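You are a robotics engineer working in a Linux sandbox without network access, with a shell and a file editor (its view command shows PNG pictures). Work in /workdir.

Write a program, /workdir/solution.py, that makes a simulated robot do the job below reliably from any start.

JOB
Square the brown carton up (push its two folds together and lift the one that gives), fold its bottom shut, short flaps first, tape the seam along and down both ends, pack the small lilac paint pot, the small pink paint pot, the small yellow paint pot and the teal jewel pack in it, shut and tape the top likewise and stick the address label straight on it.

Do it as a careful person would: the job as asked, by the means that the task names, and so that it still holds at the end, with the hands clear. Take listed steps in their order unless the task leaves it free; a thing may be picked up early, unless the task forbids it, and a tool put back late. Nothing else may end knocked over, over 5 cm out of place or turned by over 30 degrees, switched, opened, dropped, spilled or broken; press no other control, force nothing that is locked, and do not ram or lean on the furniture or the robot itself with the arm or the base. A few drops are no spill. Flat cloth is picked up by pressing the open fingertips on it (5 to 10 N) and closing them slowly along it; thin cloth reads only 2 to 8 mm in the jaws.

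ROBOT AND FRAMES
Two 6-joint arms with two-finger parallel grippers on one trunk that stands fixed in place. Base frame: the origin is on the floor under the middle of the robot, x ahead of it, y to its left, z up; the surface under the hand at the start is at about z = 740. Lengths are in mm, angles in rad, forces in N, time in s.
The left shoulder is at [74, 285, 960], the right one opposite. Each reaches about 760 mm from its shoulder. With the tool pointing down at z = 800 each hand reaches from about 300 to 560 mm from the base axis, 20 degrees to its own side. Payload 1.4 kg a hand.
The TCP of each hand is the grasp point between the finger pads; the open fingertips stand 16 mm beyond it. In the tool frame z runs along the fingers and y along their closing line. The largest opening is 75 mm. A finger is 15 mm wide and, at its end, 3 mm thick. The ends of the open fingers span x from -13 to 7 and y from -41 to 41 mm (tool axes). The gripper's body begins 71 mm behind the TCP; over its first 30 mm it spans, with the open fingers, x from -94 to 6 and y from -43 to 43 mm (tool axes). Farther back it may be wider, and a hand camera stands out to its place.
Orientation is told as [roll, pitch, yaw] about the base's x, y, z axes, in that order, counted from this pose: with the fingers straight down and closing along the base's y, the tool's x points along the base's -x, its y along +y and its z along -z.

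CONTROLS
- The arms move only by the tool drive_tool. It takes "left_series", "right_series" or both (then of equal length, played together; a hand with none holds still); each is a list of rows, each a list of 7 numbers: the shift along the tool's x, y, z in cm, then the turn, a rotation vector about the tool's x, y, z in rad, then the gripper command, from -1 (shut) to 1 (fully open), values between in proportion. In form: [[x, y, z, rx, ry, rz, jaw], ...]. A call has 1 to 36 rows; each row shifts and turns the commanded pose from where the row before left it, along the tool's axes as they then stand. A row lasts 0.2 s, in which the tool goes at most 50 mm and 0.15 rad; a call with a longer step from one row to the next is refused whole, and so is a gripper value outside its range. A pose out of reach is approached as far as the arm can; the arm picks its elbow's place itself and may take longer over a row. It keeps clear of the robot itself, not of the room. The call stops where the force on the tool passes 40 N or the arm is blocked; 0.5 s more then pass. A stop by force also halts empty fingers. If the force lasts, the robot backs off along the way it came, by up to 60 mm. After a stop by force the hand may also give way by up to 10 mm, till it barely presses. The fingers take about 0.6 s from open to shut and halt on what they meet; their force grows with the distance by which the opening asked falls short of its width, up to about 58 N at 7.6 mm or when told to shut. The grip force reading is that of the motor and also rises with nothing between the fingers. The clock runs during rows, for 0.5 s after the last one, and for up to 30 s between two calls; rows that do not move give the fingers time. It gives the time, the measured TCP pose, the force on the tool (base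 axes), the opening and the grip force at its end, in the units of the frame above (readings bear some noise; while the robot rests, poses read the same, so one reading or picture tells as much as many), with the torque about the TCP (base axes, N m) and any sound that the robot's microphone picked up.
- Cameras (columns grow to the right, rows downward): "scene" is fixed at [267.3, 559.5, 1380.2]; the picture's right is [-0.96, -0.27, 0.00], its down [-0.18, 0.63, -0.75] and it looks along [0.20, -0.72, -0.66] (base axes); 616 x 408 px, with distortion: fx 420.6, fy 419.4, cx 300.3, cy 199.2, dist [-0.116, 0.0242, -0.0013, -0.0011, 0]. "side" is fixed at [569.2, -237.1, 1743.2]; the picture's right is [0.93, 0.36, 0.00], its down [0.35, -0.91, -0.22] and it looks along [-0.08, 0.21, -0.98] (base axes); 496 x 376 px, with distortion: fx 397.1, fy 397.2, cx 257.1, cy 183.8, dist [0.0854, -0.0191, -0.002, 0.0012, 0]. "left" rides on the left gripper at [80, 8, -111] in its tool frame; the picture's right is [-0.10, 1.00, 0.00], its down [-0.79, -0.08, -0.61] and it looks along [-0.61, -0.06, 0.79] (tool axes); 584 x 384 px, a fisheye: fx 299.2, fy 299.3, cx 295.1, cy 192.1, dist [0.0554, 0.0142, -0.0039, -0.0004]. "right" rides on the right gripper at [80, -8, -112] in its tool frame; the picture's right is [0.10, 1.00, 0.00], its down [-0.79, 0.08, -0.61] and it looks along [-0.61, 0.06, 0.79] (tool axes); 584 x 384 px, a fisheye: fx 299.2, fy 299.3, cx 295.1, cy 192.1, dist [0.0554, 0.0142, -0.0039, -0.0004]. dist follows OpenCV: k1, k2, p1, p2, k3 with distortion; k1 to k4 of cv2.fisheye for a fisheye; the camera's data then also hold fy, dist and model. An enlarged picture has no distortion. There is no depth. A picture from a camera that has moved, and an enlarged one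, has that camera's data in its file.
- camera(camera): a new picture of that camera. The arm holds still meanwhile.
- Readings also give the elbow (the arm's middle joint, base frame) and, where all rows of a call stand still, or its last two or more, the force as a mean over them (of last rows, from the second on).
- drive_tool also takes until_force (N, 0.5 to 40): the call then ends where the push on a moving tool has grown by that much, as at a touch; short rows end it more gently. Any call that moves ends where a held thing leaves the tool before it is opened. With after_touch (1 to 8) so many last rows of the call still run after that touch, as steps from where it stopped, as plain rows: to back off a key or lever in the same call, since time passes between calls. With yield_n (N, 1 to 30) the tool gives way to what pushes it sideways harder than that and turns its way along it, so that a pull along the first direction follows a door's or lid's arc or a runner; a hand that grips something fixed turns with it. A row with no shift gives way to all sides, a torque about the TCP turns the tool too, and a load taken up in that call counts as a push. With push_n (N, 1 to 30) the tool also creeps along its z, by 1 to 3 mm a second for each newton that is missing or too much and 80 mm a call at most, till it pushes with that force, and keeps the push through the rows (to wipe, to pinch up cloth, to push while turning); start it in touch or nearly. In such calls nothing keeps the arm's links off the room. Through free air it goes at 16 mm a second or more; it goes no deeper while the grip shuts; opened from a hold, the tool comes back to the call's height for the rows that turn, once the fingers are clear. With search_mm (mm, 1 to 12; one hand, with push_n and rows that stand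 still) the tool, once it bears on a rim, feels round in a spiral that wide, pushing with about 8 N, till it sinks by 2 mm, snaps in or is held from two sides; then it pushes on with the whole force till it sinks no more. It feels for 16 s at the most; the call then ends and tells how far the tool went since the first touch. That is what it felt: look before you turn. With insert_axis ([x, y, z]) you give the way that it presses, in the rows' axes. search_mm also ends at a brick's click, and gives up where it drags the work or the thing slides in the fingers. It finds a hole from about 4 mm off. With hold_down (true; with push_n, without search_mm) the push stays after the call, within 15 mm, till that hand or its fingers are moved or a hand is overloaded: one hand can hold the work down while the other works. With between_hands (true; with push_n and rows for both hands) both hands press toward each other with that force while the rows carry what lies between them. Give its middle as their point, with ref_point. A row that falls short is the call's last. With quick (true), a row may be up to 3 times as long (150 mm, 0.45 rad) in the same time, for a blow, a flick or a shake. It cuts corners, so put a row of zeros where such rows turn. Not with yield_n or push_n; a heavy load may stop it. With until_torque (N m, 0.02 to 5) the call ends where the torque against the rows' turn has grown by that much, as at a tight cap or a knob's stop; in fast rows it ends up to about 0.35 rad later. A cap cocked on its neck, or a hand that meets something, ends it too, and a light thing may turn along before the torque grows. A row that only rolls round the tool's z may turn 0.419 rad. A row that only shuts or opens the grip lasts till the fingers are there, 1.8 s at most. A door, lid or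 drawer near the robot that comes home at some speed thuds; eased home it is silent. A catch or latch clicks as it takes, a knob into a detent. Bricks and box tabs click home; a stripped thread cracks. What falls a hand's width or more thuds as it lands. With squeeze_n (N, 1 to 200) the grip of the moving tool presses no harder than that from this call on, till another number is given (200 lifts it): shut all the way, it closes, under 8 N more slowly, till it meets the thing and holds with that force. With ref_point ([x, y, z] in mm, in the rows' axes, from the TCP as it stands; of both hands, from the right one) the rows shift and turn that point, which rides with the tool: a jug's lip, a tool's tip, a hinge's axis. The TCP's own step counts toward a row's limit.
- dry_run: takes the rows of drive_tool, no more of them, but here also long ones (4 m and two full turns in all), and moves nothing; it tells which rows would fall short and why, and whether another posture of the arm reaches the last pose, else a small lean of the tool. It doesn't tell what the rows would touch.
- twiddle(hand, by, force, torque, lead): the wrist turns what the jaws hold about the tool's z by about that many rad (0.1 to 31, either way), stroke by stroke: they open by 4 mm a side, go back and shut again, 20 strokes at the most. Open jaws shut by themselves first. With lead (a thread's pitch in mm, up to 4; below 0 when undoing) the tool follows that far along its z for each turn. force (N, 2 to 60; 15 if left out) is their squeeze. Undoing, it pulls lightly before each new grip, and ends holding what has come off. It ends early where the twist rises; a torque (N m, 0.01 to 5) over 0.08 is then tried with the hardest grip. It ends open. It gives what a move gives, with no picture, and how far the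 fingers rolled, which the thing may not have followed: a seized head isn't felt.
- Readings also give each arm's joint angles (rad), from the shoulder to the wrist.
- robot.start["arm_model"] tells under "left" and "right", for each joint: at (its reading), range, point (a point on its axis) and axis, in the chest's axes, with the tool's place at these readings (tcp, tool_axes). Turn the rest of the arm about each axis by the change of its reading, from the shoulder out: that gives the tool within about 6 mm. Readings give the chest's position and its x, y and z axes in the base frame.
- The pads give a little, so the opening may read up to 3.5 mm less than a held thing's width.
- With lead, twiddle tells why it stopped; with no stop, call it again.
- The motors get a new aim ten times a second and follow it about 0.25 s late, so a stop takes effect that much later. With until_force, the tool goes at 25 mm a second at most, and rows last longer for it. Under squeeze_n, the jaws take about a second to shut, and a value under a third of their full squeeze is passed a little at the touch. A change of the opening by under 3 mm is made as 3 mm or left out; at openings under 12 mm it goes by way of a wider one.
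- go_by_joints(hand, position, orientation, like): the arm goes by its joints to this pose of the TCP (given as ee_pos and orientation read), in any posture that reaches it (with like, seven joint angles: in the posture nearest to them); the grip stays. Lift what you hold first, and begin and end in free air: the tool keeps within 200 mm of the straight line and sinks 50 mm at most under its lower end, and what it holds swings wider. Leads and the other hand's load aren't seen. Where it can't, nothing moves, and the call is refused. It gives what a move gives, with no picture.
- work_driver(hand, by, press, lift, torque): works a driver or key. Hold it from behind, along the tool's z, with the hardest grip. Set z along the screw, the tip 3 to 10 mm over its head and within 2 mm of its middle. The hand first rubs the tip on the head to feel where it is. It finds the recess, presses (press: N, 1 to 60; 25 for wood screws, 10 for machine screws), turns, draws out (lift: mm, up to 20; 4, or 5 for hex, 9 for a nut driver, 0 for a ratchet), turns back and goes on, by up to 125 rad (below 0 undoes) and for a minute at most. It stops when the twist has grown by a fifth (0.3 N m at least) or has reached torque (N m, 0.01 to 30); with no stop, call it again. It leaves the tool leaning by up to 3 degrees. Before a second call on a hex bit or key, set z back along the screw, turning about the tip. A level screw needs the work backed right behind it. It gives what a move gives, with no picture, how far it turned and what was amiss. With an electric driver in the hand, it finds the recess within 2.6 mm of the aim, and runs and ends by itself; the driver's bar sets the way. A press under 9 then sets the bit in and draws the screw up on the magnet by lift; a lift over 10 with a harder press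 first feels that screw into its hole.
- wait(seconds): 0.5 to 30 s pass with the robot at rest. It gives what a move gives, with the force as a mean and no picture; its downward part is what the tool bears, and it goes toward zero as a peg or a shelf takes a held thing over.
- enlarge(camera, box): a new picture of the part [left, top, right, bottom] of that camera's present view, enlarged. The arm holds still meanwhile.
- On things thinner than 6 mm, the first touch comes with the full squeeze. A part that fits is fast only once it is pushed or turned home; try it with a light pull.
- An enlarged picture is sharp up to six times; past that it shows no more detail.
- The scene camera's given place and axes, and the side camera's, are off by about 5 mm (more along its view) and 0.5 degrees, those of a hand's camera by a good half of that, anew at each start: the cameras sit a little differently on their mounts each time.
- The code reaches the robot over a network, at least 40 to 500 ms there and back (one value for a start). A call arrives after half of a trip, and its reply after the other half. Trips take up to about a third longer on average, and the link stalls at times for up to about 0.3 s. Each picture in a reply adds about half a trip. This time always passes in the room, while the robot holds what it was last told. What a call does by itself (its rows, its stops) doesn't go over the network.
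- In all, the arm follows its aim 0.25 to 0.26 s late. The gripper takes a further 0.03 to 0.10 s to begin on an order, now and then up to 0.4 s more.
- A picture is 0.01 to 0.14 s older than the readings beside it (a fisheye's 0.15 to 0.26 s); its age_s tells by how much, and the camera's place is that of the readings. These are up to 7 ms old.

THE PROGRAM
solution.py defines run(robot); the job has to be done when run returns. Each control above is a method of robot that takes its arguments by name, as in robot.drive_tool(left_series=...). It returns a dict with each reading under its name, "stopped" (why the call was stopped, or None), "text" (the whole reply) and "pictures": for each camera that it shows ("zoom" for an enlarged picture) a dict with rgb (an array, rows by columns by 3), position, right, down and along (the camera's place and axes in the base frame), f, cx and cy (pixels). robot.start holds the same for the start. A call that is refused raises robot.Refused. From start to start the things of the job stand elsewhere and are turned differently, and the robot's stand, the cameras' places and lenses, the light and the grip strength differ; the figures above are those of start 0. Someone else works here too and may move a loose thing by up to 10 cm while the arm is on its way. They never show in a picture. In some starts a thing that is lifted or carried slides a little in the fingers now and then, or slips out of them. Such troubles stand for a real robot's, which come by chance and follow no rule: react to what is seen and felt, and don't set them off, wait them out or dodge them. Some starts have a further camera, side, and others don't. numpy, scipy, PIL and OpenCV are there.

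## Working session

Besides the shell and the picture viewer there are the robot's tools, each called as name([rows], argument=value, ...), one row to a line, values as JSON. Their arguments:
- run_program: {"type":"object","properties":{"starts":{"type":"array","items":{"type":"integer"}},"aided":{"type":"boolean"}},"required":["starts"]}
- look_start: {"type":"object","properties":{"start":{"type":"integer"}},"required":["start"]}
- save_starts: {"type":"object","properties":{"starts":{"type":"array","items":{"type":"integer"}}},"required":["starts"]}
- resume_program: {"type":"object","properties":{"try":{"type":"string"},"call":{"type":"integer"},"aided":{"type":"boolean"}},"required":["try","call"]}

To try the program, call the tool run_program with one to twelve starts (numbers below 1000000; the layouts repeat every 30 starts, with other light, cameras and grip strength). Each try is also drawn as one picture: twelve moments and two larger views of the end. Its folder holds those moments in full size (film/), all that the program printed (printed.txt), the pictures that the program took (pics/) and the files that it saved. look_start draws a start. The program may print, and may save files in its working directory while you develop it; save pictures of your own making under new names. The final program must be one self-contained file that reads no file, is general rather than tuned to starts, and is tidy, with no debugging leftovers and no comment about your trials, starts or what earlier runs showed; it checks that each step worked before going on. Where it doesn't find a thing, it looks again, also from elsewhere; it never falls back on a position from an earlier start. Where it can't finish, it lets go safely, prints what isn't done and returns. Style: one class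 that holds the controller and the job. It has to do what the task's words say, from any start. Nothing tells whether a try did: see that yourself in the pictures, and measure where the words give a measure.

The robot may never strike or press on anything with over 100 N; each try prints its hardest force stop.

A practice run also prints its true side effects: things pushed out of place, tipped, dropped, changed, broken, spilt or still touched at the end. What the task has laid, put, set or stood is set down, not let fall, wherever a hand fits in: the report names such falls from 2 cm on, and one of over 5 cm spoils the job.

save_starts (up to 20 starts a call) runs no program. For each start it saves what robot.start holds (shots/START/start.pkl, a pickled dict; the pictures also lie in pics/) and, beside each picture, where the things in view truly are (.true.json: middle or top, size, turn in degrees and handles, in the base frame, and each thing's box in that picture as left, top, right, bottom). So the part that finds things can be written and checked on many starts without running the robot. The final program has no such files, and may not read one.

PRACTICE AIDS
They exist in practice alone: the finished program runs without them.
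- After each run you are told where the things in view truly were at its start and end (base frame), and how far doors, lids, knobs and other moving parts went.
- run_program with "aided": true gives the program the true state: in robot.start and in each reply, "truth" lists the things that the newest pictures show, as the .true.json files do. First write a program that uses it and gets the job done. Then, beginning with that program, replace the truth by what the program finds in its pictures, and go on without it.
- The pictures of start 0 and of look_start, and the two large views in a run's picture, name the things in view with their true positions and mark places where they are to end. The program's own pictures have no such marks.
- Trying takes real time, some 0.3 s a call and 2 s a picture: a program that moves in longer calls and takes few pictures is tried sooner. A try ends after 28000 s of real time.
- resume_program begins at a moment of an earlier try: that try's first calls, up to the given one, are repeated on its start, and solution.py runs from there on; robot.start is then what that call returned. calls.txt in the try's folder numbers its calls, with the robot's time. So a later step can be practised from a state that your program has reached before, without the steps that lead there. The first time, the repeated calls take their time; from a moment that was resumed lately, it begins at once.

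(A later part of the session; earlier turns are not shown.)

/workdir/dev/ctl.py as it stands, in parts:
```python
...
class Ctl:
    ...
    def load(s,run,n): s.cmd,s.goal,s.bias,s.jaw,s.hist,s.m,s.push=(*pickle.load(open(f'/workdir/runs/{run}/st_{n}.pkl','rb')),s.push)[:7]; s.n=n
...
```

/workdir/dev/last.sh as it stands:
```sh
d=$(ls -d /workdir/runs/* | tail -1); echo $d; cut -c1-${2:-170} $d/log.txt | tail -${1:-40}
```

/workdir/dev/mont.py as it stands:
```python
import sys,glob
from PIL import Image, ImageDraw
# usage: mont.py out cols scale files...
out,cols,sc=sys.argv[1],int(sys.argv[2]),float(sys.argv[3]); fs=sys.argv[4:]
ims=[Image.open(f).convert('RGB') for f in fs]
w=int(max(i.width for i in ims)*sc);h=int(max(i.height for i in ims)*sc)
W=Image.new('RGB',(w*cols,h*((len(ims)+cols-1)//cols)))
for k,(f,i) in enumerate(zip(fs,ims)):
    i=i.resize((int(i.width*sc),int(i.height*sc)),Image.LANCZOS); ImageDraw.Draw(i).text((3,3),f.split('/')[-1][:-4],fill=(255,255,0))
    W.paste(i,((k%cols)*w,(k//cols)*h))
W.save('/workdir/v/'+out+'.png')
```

resume_program(try="026_start24", call=74, aided=true)

```text
start 24: the program ran to its end; ended at 256 s after 22 calls; force stops 0; side effects: none; picture: runs/028_start24/film.png
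truly, at the start (base frame, mm): brown carton middle [411.0, 33.0, 742.0], turned -72.0 degrees; small lilac paint pot middle [312.0, -321.0, 759.0], turned 157.0 degrees; brown carton inside top [368.0, 19.0, 818.0], turned -72.0 degrees; small pink paint pot middle [469.0, -315.0, 759.0], turned -79.0 degrees; small yellow paint pot middle [297.0, -185.0, 759.0], turned -104.0 degrees; teal jewel pack middle [377.0, -411.0, 753.0], turned 26.0 degrees; address label middle [601.0, -312.0, 815.0], turned -96.0 degrees; brown carton left bottom flap middle [319.0, 39.0, 748.0], turned to 0.0 degrees (shut 90.0, open 0.0); brown carton front bottom flap middle [326.0, 5.0, 742.0], turned to 0.0 degrees (shut 90.0, open 0.0); brown carton left wall middle [400.0, 66.0, 748.0], turned to 2.0 degrees (shut 90.0, open 0.0); brown carton back bottom flap middle [374.0, -138.0, 751.0], turned to 0.0 degrees (shut 90.0, open 0.0); brown carton right bottom flap middle [388.0, -170.0, 744.0], turned to -0.0 degrees (shut 90.0, open 0.0); brown carton back wall middle [458.0, -110.0, 751.0], turned to 178.0 degrees (shut 90.0, open 0.0); brown carton left top flap middle [480.0, 93.0, 748.0], turned to 0.0 degrees (shut 90.0, open 0.0); brown carton front top flap middle [495.0, 61.0, 742.0], turned to 0.0 degrees (shut 90.0, open 0.0); label feeder middle [627.0, -314.0, 777.0], turned -96.0 degrees
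truly, at the end (base frame, mm): brown carton middle [350.0, 22.0, 866.0], turned -80.0 degrees; small lilac paint pot middle [312.0, -321.0, 759.0], turned 157.0 degrees; brown carton inside top [426.0, 35.0, 911.0], turned -80.0 degrees; small pink paint pot middle [469.0, -315.0, 759.0], turned -79.0 degrees; small yellow paint pot middle [297.0, -185.0, 759.0], turned -104.0 degrees; teal jewel pack middle [377.0, -411.0, 753.0], turned 26.0 degrees; address label middle [601.0, -312.0, 815.0], turned -96.0 degrees; brown carton left bottom flap middle [411.0, 110.0, 931.0], turned to 62.1 degrees (shut 90.0, open 0.0); brown carton right bottom flap middle [441.0, -46.0, 935.0], turned to 54.8 degrees (shut 90.0, open 0.0); brown carton left wall middle [406.0, 144.0, 866.0], turned to 88.5 degrees (shut 90.0, open 0.0); brown carton right wall middle [446.0, -76.0, 866.0], turned to 88.5 degrees (shut 90.0, open 0.0); brown carton front bottom flap middle [350.0, 22.0, 955.0], turned to 0.3 degrees (shut 90.0, open 0.0); brown carton back bottom flap middle [502.0, 46.0, 955.0], turned to -0.0 degrees (shut 90.0, open 0.0); brown carton left top flap middle [406.0, 144.0, 782.0], turned to 0.0 degrees (shut 90.0, open 0.0); brown carton back wall middle [502.0, 46.0, 866.0], turned to 91.5 degrees (shut 90.0, open 0.0); brown carton right top flap middle [446.0, -76.0, 782.0], turned to 0.0 degrees (shut 90.0, open 0.0)
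truly, parts that move: brown carton left bottom flap turns from 90 (shut) to 0 (open) degrees: 0 at the start, 0 to 121.2 on the way, 62.1 at the end; brown carton front bottom flap turns from 90 (shut) to 0 (open) degrees: 0 at the start, 0 to 0.3 on the way, 0.3 at the end; brown carton left wall turns from 90 (shut) to 0 (open) degrees: 2 at the start, 2 to 88.5 on the way, 88.5 at the end; brown carton back bottom flap turns from 90 (shut) to 0 (open) degrees: 0 at the start, 0 to 0 on the way, -0 at the end; brown carton right bottom flap turns from 90 (shut) to 0 (open) degrees: -0 at the start, -0 to 107.9 on the way, 54.8 at the end; brown carton back wall turns from 90 (shut) to 0 (open) degrees: 178 at the start, 91.5 to 178 on the way, 91.5 at the end; brown carton left top flap turns from 90 (shut) to 0 (open) degrees: 0 at the start, 0 to 0 on the way, 0 at the end; brown carton front top flap turns from 90 (shut) to 0 (open) degrees: 0 at the start, 0 to 0.1 on the way, 0.1 at the end
saved  95
saved  96
```

```bash
cd /workdir; dev/last.sh 55 150
```

```text
/workdir/runs/028_start24
2 [ 5.3 65.6 -0.9  1.6] [ 6.6 58.9 -0.7  1.9] [3.7, 4.0]
2.0 [ 8.6 64.1 -0.   3.4] [10.2 59.7  0.4  3.1] [6.9, 7.4]
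2.5 [10.7 60.7 -0.2  5.4] [12.8 58.8  0.6  4.3] [9.0, 9.4]
3.2 [13.2 59.1 -1.2  6. ] [15.  58.8  0.2  5. ] [11.5, 11.5]
3.9 [15.4 55.3 -0.9  7. ] [18.6 57.6 -0.2  6.1] [13.6, 14.6]
4.5 [17.3 56.2 -0.9  6.7] [21.3 56.3 -1.1  7. ] [15.8, 17.2]
5.2 [21.9 56.1 -2.3  6.5] [25.8 58.5 -2.1  5.6] [21.1, 21.7]
5.5 [27.4 57.5 -1.6  7.8] [30.9 59.7 -1.4  5. ] [27.3, 27.3]
5.6 [34.2 57.5 -1.9  7.5] [37.5 60.2 -1.3  4.6] [35.4, 34.2]
5.5 [40.1 57.6 -1.9  7.8] [42.2 60.9 -1.2  6.8] [42.6, 39.2]
5.6 [43.8 57.1 -2.1  8.4] [46.7 60.9 -1.2  5.9] [47.6, 45.0]
6.0 [49.1 57.  -2.4  8. ] [51.2 61.3 -1.2  6.6] [56.5, 50.9]
6.2 [56.3 55.9 -2.6  7.9] [54.8 61.1 -1.   5.6] [67.9, 55.6]
6.3 [62.2 54.9 -2.6  7.3] [60.7 60.9 -1.1  6.1] [77.9, 63.4]
6.3 [69.6 53.  -2.7  8.1] [67.6 60.5 -1.3  7. ] [89.1, 72.4]
6.1 [78.8 59.2 -4.2  6.1] [76.5 59.8 -1.   5.8] [98.3, 84.8]
5.5 [89.2 59.6 -4.6  4.6] [85.9 63.1 -5.3  5.6] [110.7, 95.9]
4.7 [99.5 60.9 -5.2  4.7] [95.8 63.2 -4.9  4.4] [121.0, 107.9]
== saved  at call 95
   T:  bb=0 fb=0 lb=62 rb=54 lt=0 rt=0 bw=91 lw=88 rw=88 | ton [350, 22, 866] yaw -80 tilt 90
== saved  at call 96
```

```bash
cd /workdir; ls; ls runs | tail -5; cat dev/lib.py; cat dev/ctl.py; cat dev/gun.py
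```

```text
dev
pics
runs
shots
solution.py
start0
v
024_start24
025_start24
026_start24
027_start24
028_start24
import numpy as np, cv2, math, json, os
from scipy.spatial.transform import Rotation as Rot
np.set_printoptions(precision=1,suppress=True,linewidth=160)
A=lambda *v: np.array(v if len(v)>1 else v[0],float)
D=math.radians
def unit(v): v=np.asarray(v,float); return v/np.linalg.norm(v)
def rv(v): return Rot.from_rotvec(np.asarray(v,float)).as_matrix()
def Rx(a): return rv([a,0,0])
def Ry(a): return rv([0,a,0])
def Rz(a): return rv([0,0,a])
def logR(R): return Rot.from_matrix(R).as_rotvec()
R0=np.diag([-1.,1,-1])
def rpy2R(o): return Rot.from_euler('xyz',o).as_matrix()@R0
def R2rpy(R): return Rot.from_matrix(R@R0).as_euler('xyz')
def frame(z,x=None,y=None):
    z=unit(z)
    if x is not None:
        x=unit(A(x)-z*np.dot(x,z)); y=np.cross(z,x)
    else:
        y=unit(A(y)-z*np.dot(y,z)); x=np.cross(y,z)
    return np.c_[x,y,z]
SG={'left':-1,'right':1}
LO=A(-2.583,-1.536,0.035,-1.536,0.035,-2.059); HI=A(3.019,2.059,3.054,1.536,3.107,2.059)
T0=np.array([[0,0,1],[0,1,0],[-1,0,0.]])
def fk(h,q,links=False):
    s=SG[h]; B=A(60,-300*s,960)
    R=Rz(s*q[0]); p=B+R@A(20,0,0); L=[p]
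    R=R@Ry(q[1]); p=p+R@A(0,0,264); L.append(p)
    R=R@Ry(q[2]-np.pi/2); p=p+R@A(245,0,60); L.append(p)
    R=R@Ry(q[3]); p=p+R@A(74,0,0); L.append(p); R5=R
    R=R@Rz(-s*(q[4]-np.pi/2))@Rx(s*q[5]); p=p+R@A(166.3,0,-44)
    return (p,R@T0,L,R5) if links else (p,R@T0)
def ik(h,p,R,alls=False):
    """returns q, margin (rad; <0 when out of range)"""
    s=SG[h]; B=A(60,-300*s,960)
    W=p+R@A(-44,0,-166.3)-B
    out=[]
    a=math.atan2(W[1],W[0]); r=math.hypot(W[0],W[1])-20
    M=Rz(-a)@R@T0.T   # = Ry(ph) Rz(ps) Rx(ro)
    ps=math.asin(np.clip(M[1,0],-1,1)); ph=math.atan2(-M[2,0],M[0,0]); ro=math.atan2(-M[1,2],M[1,1])
    if ph<-np.pi/2: ph+=2*np.pi
    x=r-74*math.cos(ph); z=W[2]+74*math.sin(ph)
    d=math.hypot(x,z); l1=264; l2=math.hypot(245,60)
    c=(l1*l1+d*d-l2*l2)/(2*l1*d)
    reach=(l1+l2-d)/100
    q2=math.atan2(x,z)-math.acos(np.clip(c,-1,1))
    ex,ez=l1*math.sin(q2),l1*math.cos(q2)
    fp=math.atan2(-(z-ez),x-ex)+math.atan2(60,245)
    q=A(s*a,q2,fp-q2+np.pi/2,ph-fp,np.pi/2-s*ps,s*ro)
    return q,min(np.min(q-LO),np.min(HI-q),reach)
def q6(r,h): q=r[h+'_joint angles']; return A(q[:2]+q[3:])
def project(c,P):
    P=np.atleast_2d(np.asarray(P,float))-A(c['position'])
    x=P@A(c['right']);y=P@A(c['down']);z=P@A(c['along'])
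    d=c.get('dist'); fy=c.get('fy',c['f'])
    if d is None: u,v=x/z,y/z
    elif c['model']=='fisheye':
        r=np.hypot(x,y)+1e-12; t=np.arctan2(r,z); t2=t*t
        td=t*(1+t2*(d[0]+t2*(d[1]+t2*(d[2]+t2*d[3])))); u,v=x/r*td,y/r*td
    else:
        a,b=x/z,y/z; r2=a*a+b*b; k=1+r2*(d[0]+r2*(d[1]+r2*d[4]))
        u=a*k+2*d[2]*a*b+d[3]*(r2+2*a*a); v=b*k+d[2]*(r2+2*b*b)+2*d[3]*a*b
    return np.c_[c['cx']+c['f']*u,c['cy']+fy*v]
def rays(c,uv):
    uv=np.atleast_2d(np.asarray(uv,float)); d=c.get('dist'); fy=c.get('fy',c['f'])
    u=(uv[:,0]-c['cx'])/c['f']; v=(uv[:,1]-c['cy'])/fy
    if d is None: V=np.c_[u,v,np.ones_like(u)]
    elif c['model']=='fisheye':
        td=np.hypot(u,v)+1e-12; t=td.copy()
        for _ in range(12): t2=t*t; t=td/(1+t2*(d[0]+t2*(d[1]+t2*(d[2]+t2*d[3]))))
        V=np.c_[u/td*np.sin(t),v/td*np.sin(t),np.cos(t)]
    else:
        a,b=u.copy(),v.copy()
        for _ in range(20):
            r2=a*a+b*b; k=1+r2*(d[0]+r2*(d[1]+r2*d[4]))
            a,b=(u-2*d[2]*a*b-d[3]*(r2+2*a*a))/k,(v-d[2]*(r2+2*b*b)-2*d[3]*a*b)/k
        V=np.c_[a,b,np.ones_like(a)]
    V=V@np.array([c['right'],c['down'],c['along']],float)
    return V/np.linalg.norm(V,axis=1)[:,None]
def onplane(c,uv,z):
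    V=rays(c,uv); o=A(c['position']); return o+V*((z-o[2])/V[:,2])[:,None]
def loadpic(f):
    c=json.load(open(f[:-4]+'.json')); c['rgb']=cv2.imread(f)[:,:,::-1].copy(); return c
def jac(h,q):
    p,R=fk(h,q); J=np.zeros((6,6))
    for j in range(6):
        d=np.zeros(6); d[j]=1e-5; p2,R2=fk(h,q+d); J[:3,j]=(p2-p)/1e-5/1000; J[3:,j]=logR(R2@R.T)/1e-5
    return J
from lib import *
import time,re,pickle
H=('left','right')
FRIC=A(.007,.016,.018,.015,.012,.009)
KP=A(80,80,80,10,10,10)
LOG=open('log.txt','a')
def log(*a): print(*a,file=LOG,flush=True)
class Ctl:
    def __init__(s,robot):
        s.robot=robot; s.r=s.last=robot.start; s.n=0
        s.cmd={h:s.meas(h) for h in H}; s.goal=dict(s.cmd); s.jaw={h:s.r[h+'_width'] for h in H}
        s.bias={h:np.zeros(6) for h in H}; s.push={h:np.zeros(6) for h in H}
        s.verbose=True; s.hist={c:{k:v for k,v in p.items()} for c,p in s.r['pictures'].items() if c in('scene','side')}; s.m={}
    def meas(s,h): return A(s.r[h+'_ee_pos']),rpy2R(s.r[h+'_orientation'])
    def F(s,h): return A(s.r.get(h+'_mean force',s.r[h+'_ft_force']))
    def save(s,name=''):
        pickle.dump((s.cmd,s.goal,s.bias,s.jaw,s.hist,s.m,s.push),open(f'st_{s.n}.pkl','wb')); log('== saved',name,'at call',s.n); print('saved',name,s.n)
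    def load(s,run,n): s.cmd,s.goal,s.bias,s.jaw,s.hist,s.m,s.push=(*pickle.load(open(f'/workdir/runs/{run}/st_{n}.pkl','rb')),s.push)[:7]; s.n=n
    def call(s,name,**k):
        r=getattr(s.robot,name)(**k); s.n+=1
        if 'left_ee_pos' in r: s.r=r
        s.last=r
        return r
    def sync(s):
        for h in H:
            p,R=s.meas(h); s.call('go_by_joints',hand=h,position=p.tolist(),orientation=R2rpy(R).tolist()); s.cmd[h]=s.goal[h]=(p,R)
    def notes(s):
        return [l for l in s.r['text'].split('\n') if not re.match(r'(t:|left_|right_|chest|left joints|right joints|pictures|hardest|stops so)',l)]
    def seg(s,h,a,b,n,joint):
        if joint:
            qa,qb=ik(h,*a)[0],ik(h,*b)[0]
            return [fk(h,qa+(qb-qa)*i/n) for i in range(1,n)]+[b]
        w=logR(a[1].T@b[1]); return [(a[0]+(b[0]-a[0])*i/n,a[1]@rv(w*i/n)) for i in range(1,n+1)]
    def move(s,left=None,right=None,step=25,turn=.1,joint=False,hold=0,**k):
        W={h:(w if isinstance(w,list) else [w]) for h,w in (('left',left),('right',right)) if w is not None}
        N=max(map(len,W.values())); P={h:[(*s.goal[h],s.jaw[h],s.push[h])] for h in W}
        for i in range(N):
            T={}
            for h,w in W.items():
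                t=w[min(i,len(w)-1)]; c=P[h][-1]
                T[h]=(c[0] if t[0] is None else A(t[0]),c[1] if t[1] is None else t[1],t[2] if len(t)>2 and t[2] is not None else c[2],np.r_[t[3],0,0,0][:6] if len(t)>3 else c[3])
            n=max(1,*(int(np.ceil(np.linalg.norm((T[h][3]-P[h][-1][3])[:3])/3)) for h in W))
            while True:
                S={h:s.seg(h,P[h][-1][:2],T[h][:2],n,joint) for h in W}
                m=max(max(np.linalg.norm(b[0]-a[0])/step,np.linalg.norm(logR(a[1].T@b[1]))/turn) for h in W for a,b in zip([P[h][-1]]+S[h],S[h]))
                if m<=1.001: break
                n=max(n+1,int(n*m))
            for h in W: f=P[h][-1][3]; P[h]+=[(*x,T[h][2],f+(T[h][3]-f)*(j+1)/n) for j,x in enumerate(S[h])]
        C={}
        for h in W:
            P[h]+=[P[h][-1]]*hold
            Q=[ik(h,p,R) for p,R,*_ in P[h]]
            m=min(q[1] for q in Q[1:])
            if m<0:
                i=int(np.argmin([q[1] for q in Q])); log('!! unreachable',h,P[h][i][0],np.round(Q[i][0],2).tolist(),round(m,2))
                if m<-.05: raise RuntimeError('unreachable')
            b=s.bias[h]; C[h]=[]
            for (qa,_),(qb,_),x in zip(Q,Q[1:],P[h][1:]):
                b=np.clip(b+4*(qb-qa),np.minimum(b,-FRIC),np.maximum(b,FRIC))
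                C[h].append((*s.aim(h,qb,b,x[3]),x[2],x[:2],b,x[3]))
        st=s.play(C,**k)
        if s.verbose: s.report(W)
        return st
    def aim(s,h,q,b,f):
        if s.m.get('load'+h):
            w,c=s.m['load'+h]; up=A(0,0,w); f=f+np.r_[up,np.cross(fk(h,q)[1]@c/1000,up)]
        return fk(h,np.clip(q+b+(jac(h,q).T@f/KP if np.any(f) else 0),LO+.004,HI-.004))
    def play(s,C,**k):
        rows={h:[] for h in C}; S={h:[] for h in C}; cur={h:s.cmd[h] for h in C}
        for i in range(len(next(iter(C.values())))):
            n=int(max(max(np.linalg.norm(C[h][i][0]-cur[h][0])/49,np.linalg.norm(logR(cur[h][1].T@C[h][i][1]))/.147) for h in C))+1
            for h in C:
                for v in s.seg(h,cur[h],C[h][i][:2],n,False):
                    u=cur[h]; rows[h].append([*map(float,u[1].T@(v[0]-u[0])/10),*map(float,logR(u[1].T@v[1])),float(np.clip(C[h][i][2]/37.5-1,-1,1))]); cur[h]=v; S[h].append((v,*C[h][i][2:]))
        L=len(next(iter(rows.values())))
        for a in range(0,L,36):
            b=min(L,a+36)
            r=s.call('drive_tool',**{h+'_series':rows[h][a:b] for h in C},**k)
            for h in C: s.cmd[h],s.jaw[h],s.goal[h],s.bias[h],s.push[h]=S[h][b-1]
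            if r['stopped']:
                for h in C: s.cmd[h]=s.goal[h]=s.meas(h); s.bias[h]=np.zeros(6); s.push[h]=np.zeros(6)
                return r['stopped']
    def settle(s,*hands,tol=1.5,n=2):
        for _ in range(n):
            C={}
            for h in hands:
                p,R=s.meas(h)
                if np.linalg.norm(p-s.goal[h][0])<tol and np.linalg.norm(logR(R@s.goal[h][1].T))<.012: continue
                q=ik(h,*s.goal[h])[0]; e=q-ik(h,p,R)[0]; b=s.bias[h]
                b=np.clip(b+np.clip(3*e,np.minimum(-FRIC-b,e),np.maximum(FRIC-b,e)),-4*FRIC,4*FRIC)
                C[h]=[(*s.aim(h,q,b,s.push[h]),s.jaw[h],s.goal[h],b,s.push[h])]*2
            if not C: break
            s.play(C)
            if s.verbose: s.report(C)
    def report(s,W):
        for h in W:
            p,R=s.meas(h); log(f'#{s.n}',h[0],'at',p,'err',p-s.goal[h][0],'rot',np.degrees(logR(R@s.goal[h][1].T)),'F',s.F(h),'w',s.r[h+'_width'],s.r[h+'_grasp_force'],*s.notes())
    def grip(s,h,w,**k): return s.move(**{h:(None,None,w)},hold=4,**k)
    def cam(s,c):
        r=s.call('camera',camera=c); return r['pictures'][c]
    def zoom(s,c,P,w=80):
        cam=s.hist[c] if c in s.hist else s.cam(c)
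        u,v=project(cam,P)[0]; hh,ww=cam['rgb'].shape[:2]; u=np.clip(u,w,ww-w); v=np.clip(v,w*hh/ww,hh-w*hh/ww)
        r=s.call('enlarge',camera=c,box=[int(u-w),int(v-w*hh/ww),int(u+w),int(v+w*hh/ww)]); return r['pictures']['zoom']
    def truth(s): return {t['name']:t for t in s.last.get('truth',[])}
    def angles(s):
        T=s.truth(); o=''
        for n,t in sorted(T.items(),key=lambda x:x[0].split()[::-1]):
            if 'now' in t: o+=' '+''.join(w[0] for w in n.split()[2:]).rstrip('f')+'=%d'%t['now']
        for n in ('brown carton','red tape gun'):
            if n in T: o+=f" | {n[-3:]} {T[n]['centre']} yaw {T[n]['yaw']} tilt {T[n].get('tilt')}"
        log('   T:',o.replace('.0',''))
from ctl import *
Z=A(0,0,1)
def gunR(t,th):
    x=-Z*np.cos(th)-t*np.sin(th); y=-t*np.cos(th)+Z*np.sin(th); return np.c_[x,y,np.cross(x,y)]
def hd(a): return A(np.cos(a),np.sin(a),0)
def gun_truth(s):
    t=s.truth()['red tape gun']; G=Rz(D(t['yaw'])); return A(t['centre'])+G@A(141.5,-50,0),G
NORM=lambda g: Ry(-D(g))@R0
FLIP=lambda g: Ry(-D(g))@R0@Rz(np.pi)
def tcp(o,G,Rg,gx=-190,gz=-4): return o+G@A(gx,33,gz),G@Rg
def gl(s):
    t=s.truth().get('red tape gun'); log('   gun',t and {k:t[k] for k in t if k in('centre','yaw','tilt','handles')})
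```

```bash
cd /workdir; cat solution.py; cat runs/028_start24/log.txt | tail -40; ls dev
```

```text
import sys; sys.path.insert(0,'/workdir/dev')
from gun import *
def run(robot):
    s=Ctl(robot); s.load('026_start24',74); Y=Rz(D(10)); o=A(426,32,913); s.verbose=False
    c=A(-8,0,16)
    def tip(sg,a,tilt,r=63,d=0,f=0):
        R=Y@Rz(-sg*np.pi/2)@Ry(-D(tilt))@R0; a=D(a)
        return o+Y@A(0,sg*(111.8-r*np.sin(a)+(2+d)*np.cos(a)),r*np.cos(a)+(2+d)*np.sin(a))-R@c,R,0,Y@A(0,-sg*np.cos(a),-np.sin(a))*f
    def where(h,sg):
        p,R=s.meas(h); v=Y.T@(p+R@c-o); u=111.8-sg*v[1]; a=np.arctan2(u,v[2]); F=Y.T@s.F(h)
        return np.degrees(a),np.hypot(u,v[2]),v[0],F@A(0,sg*np.cos(a),np.sin(a))
    s.move(left=tip(1,0,50,d=40),right=tip(-1,0,50,d=40),joint=True)
    s.move(left=tip(1,0,50),right=tip(-1,0,50),step=10)
    f=2;a=0
    for i in range(22):
        s.move(left=tip(1,a+6,50,f=f),right=tip(-1,a+6,50,f=f),step=10)
        L,R=where('left',1),where('right',-1); T=s.truth(); log(f,A(L),A(R),[T.get(f'brown carton {n} bottom flap',{}).get('now') for n in('left','right')])
        b=(L[0]+R[0])/2; f=round(np.clip(f+(a+6-b)*.2,0,14),1); a=b
        if a>88: break
    s.cam('scene'); s.save()
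    s.move(left=[tip(1,80,50),tip(1,60,50),tip(1,40,50),tip(1,20,50),tip(1,0,50,d=10)],right=[tip(-1,80,50),tip(-1,60,50),tip(-1,40,50),tip(-1,20,50),tip(-1,0,50,d=10)],step=10); s.angles(); s.save()
2 [ 5.3 65.6 -0.9  1.6] [ 6.6 58.9 -0.7  1.9] [3.7, 4.0]
2.0 [ 8.6 64.1 -0.   3.4] [10.2 59.7  0.4  3.1] [6.9, 7.4]
2.5 [10.7 60.7 -0.2  5.4] [12.8 58.8  0.6  4.3] [9.0, 9.4]
3.2 [13.2 59.1 -1.2  6. ] [15.  58.8  0.2  5. ] [11.5, 11.5]
3.9 [15.4 55.3 -0.9  7. ] [18.6 57.6 -0.2  6.1] [13.6, 14.6]
4.5 [17.3 56.2 -0.9  6.7] [21.3 56.3 -1.1  7. ] [15.8, 17.2]
5.2 [21.9 56.1 -2.3  6.5] [25.8 58.5 -2.1  5.6] [21.1, 21.7]
5.5 [27.4 57.5 -1.6  7.8] [30.9 59.7 -1.4  5. ] [27.3, 27.3]
5.6 [34.2 57.5 -1.9  7.5] [37.5 60.2 -1.3  4.6] [35.4, 34.2]
5.5 [40.1 57.6 -1.9  7.8] [42.2 60.9 -1.2  6.8] [42.6, 39.2]
5.6 [43.8 57.1 -2.1  8.4] [46.7 60.9 -1.2  5.9] [47.6, 45.0]
6.0 [49.1 57.  -2.4  8. ] [51.2 61.3 -1.2  6.6] [56.5, 50.9]
6.2 [56.3 55.9 -2.6  7.9] [54.8 61.1 -1.   5.6] [67.9, 55.6]
6.3 [62.2 54.9 -2.6  7.3] [60.7 60.9 -1.1  6.1] [77.9, 63.4]
6.3 [69.6 53.  -2.7  8.1] [67.6 60.5 -1.3  7. ] [89.1, 72.4]
6.1 [78.8 59.2 -4.2  6.1] [76.5 59.8 -1.   5.8] [98.3, 84.8]
5.5 [89.2 59.6 -4.6  4.6] [85.9 63.1 -5.3  5.6] [110.7, 95.9]
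4.7 [99.5 60.9 -5.2  4.7] [95.8 63.2 -4.9  4.4] [121.0, 107.9]
== saved  at call 95
   T:  bb=0 fb=0 lb=62 rb=54 lt=0 rt=0 bw=91 lw=88 rw=88 | ton [350, 22, 866] yaw -80 tilt 90
== saved  at call 96
__pycache__
ctl.py
gun.py
kin_fit.py
last.sh
lib.py
mont.py
plot.py
summ.py
t1.py
t2.py
t3.py
t4.py
top.py
```

```bash
cd /workdir; ls runs/028_start24 runs/028_start24/pics runs/028_start24/film; cat shots/24/pics/*scene*.true.json | python3 -c "
import json,sys
d=json.load(sys.stdin)
for t in (d if isinstance(d,list) else d.get('things',d)): print(t)
"
```

```text
runs/028_start24:
calls.txt
film
film.png
log.txt
pics
printed.txt
solution.py
st_95.pkl
st_96.pkl

runs/028_start24/film:
00_231s.png
01_231s.png
02_244s.png
03_244s.png
04_244s.png
05_244s.png
06_252s.png
07_252s.png
08_252s.png
09_252s.png
10_256s.png
11_256s.png

runs/028_start24/pics:
103_side.json
103_side.png
125_scene.json
125_scene.png
{'name': 'brown carton', 'centre': [411.0, 33.0, 742.0], 'size': [220.0, 101.0, 4.0], 'yaw': -72.0, 'tilt': 0, 'foot_top_z': [740.0, 743.0], 'box': [291, 233, 348, 284]}
{'name': 'small lilac paint pot', 'centre': [312.0, -321.0, 759.0], 'size': [45.0, 45.0, 38.0], 'yaw': 157.0, 'tilt': 0, 'foot_top_z': [740.0, 778.0]}
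{'name': 'brown carton inside', 'top': [368.0, 19.0, 818.0], 'size': [208.0, 138.0], 'yaw': -72.0}
{'name': 'small pink paint pot', 'centre': [469.0, -315.0, 759.0], 'size': [45.0, 45.0, 38.0], 'yaw': -79.0, 'tilt': 0, 'foot_top_z': [740.0, 778.0], 'box': [293, 135, 308, 153]}
{'name': 'small yellow paint pot', 'centre': [297.0, -185.0, 759.0], 'size': [45.0, 45.0, 38.0], 'yaw': -104.0, 'tilt': 0, 'foot_top_z': [740.0, 778.0], 'box': [351, 180, 366, 188]}
{'name': 'teal jewel pack', 'centre': [377.0, -411.0, 753.0], 'size': [70.0, 45.0, 26.0], 'yaw': 26.0, 'tilt': 0, 'foot_top_z': [740.0, 766.0], 'box': [319, 115, 346, 136]}
{'name': 'address label', 'centre': [601.0, -312.0, 815.0], 'size': [76.0, 114.0, 0.0], 'yaw': -96.0, 'tilt': 0, 'foot_top_z': [814.0, 816.0], 'box': [233, 118, 276, 139]}
{'name': 'brown carton left bottom flap', 'centre': [319.0, 39.0, 748.0], 'handles': [[298.0, 7.0, 749.0]], 'moves': 'turns', 'axis': [0.32, -0.95, 0.03], 'pivot': [355.0, 51.0, 748.0], 'now': 0.0, 'shut_open': [90.0, 0.0], 'box': [329, 219, 375, 272]}
{'name': 'brown carton front bottom flap', 'centre': [326.0, 5.0, 742.0], 'handles': [[287.0, 29.0, 742.0]], 'moves': 'turns', 'axis': [-0.32, 0.95, 0.0], 'pivot': [363.0, 17.0, 742.0], 'now': 0.0, 'shut_open': [90.0, 0.0], 'box': [329, 219, 376, 273]}
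{'name': 'brown carton left wall', 'centre': [400.0, 66.0, 748.0], 'moves': 'turns', 'axis': [-0.95, -0.32, 0.0], 'pivot': [423.0, -5.0, 749.0], 'now': 2.0, 'shut_open': [90.0, 0.0], 'box': [293, 225, 346, 282]}
{'name': 'brown carton back bottom flap', 'centre': [374.0, -138.0, 751.0], 'handles': [[357.0, -181.0, 751.0]], 'moves': 'turns', 'axis': [0.32, -0.95, 0.0], 'pivot': [410.0, -126.0, 751.0], 'now': 0.0, 'shut_open': [90.0, 0.0], 'box': [307, 162, 357, 224]}
{'name': 'brown carton right bottom flap', 'centre': [388.0, -170.0, 744.0], 'handles': [[352.0, -156.0, 744.0]], 'moves': 'turns', 'axis': [-0.32, 0.95, -0.03], 'pivot': [425.0, -158.0, 744.0], 'now': -0.0, 'shut_open': [90.0, 0.0]}
{'name': 'brown carton back wall', 'centre': [458.0, -110.0, 751.0], 'moves': 'turns', 'axis': [-0.95, -0.32, 0.0], 'pivot': [493.0, -214.0, 749.0], 'now': 178.0, 'shut_open': [90.0, 0.0], 'box': [272, 166, 330, 233]}
{'name': 'brown carton left top flap', 'centre': [480.0, 93.0, 748.0], 'handles': [[508.0, 102.0, 748.0]], 'moves': 'turns', 'axis': [-0.32, 0.95, -0.03], 'pivot': [444.0, 81.0, 748.0], 'now': 0.0, 'shut_open': [90.0, 0.0], 'box': [264, 233, 308, 288]}
{'name': 'brown carton front top flap', 'centre': [495.0, 61.0, 742.0], 'handles': [[523.0, 70.0, 742.0]], 'moves': 'turns', 'axis': [0.32, -0.95, 0.0], 'pivot': [459.0, 49.0, 742.0], 'now': 0.0, 'shut_open': [90.0, 0.0], 'box': [258, 223, 307, 289]}
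{'name': 'label feeder', 'centre': [627.0, -314.0, 777.0], 'size': [120.0, 118.0, 75.0], 'yaw': -96.0, 'tilt': 0, 'foot_top_z': [740.0, 815.0], 'box': [222, 114, 269, 161]}
```

View /workdir/start0/pics/000_scene.png

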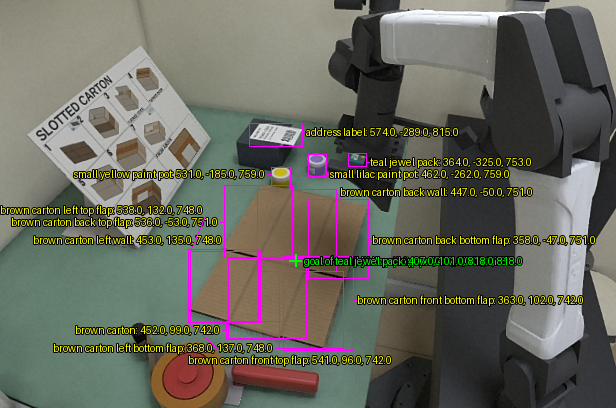

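```bash
cd /workdir; ls v | head -80; ls runs/*/pics/*zoom*.png | head -60
```

```text
a.png
all_scene0.png
all_scene1.png
all_scene2.png
z.png
runs/004_start0/pics/001_zoom.png
runs/004_start0/pics/002_zoom.png
runs/004_start0/pics/003_zoom.png
runs/004_start0/pics/004_zoom.png
runs/004_start0/pics/005_zoom.png
runs/004_start0/pics/006_zoom.png
runs/004_start0/pics/007_zoom.png
runs/004_start0/pics/008_zoom.png
runs/004_start0/pics/009_zoom.png
runs/006_start0/pics/005_zoom.png
runs/006_start0/pics/008_zoom.png
runs/006_start0/pics/009_zoom.png
runs/006_start0/pics/010_zoom.png
runs/006_start0/pics/014_zoom.png
runs/006_start0/pics/015_zoom.png
runs/006_start0/pics/016_zoom.png
runs/013_start22/pics/010_zoom.png
runs/013_start22/pics/012_zoom.png
runs/013_start22/pics/017_zoom.png
runs/013_start22/pics/019_zoom.png
runs/014_start24/pics/013_zoom.png
runs/014_start24/pics/015_zoom.png
runs/015_start24/pics/016_zoom.png
runs/015_start24/pics/027_zoom.png
runs/017_start24/pics/007_zoom.png
runs/017_start24/pics/008_zoom.png
runs/021_start24/pics/073_zoom.png
runs/021_start24/pics/080_zoom.png
runs/021_start24/pics/081_zoom.png
runs/022_start24/pics/076_zoom.png
runs/022_start24/pics/084_zoom.png
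runs/022_start24/pics/091_zoom.png
```

View /workdir/runs/028_start24/film/11_256s.png

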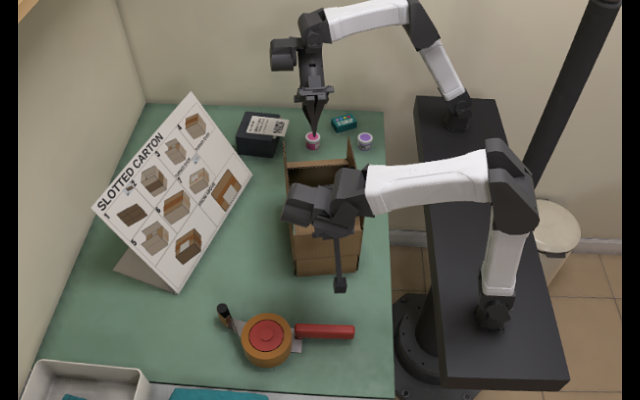

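```bash
cd /workdir; python3 dev/mont.py a 3 0.75 runs/004_start0/pics/00[1-9]_zoom.png; python3 dev/mont.py z 3 0.75 runs/021_start24/pics/*zoom.png runs/022_start24/pics/*zoom.png
```

```text
(no output)
```

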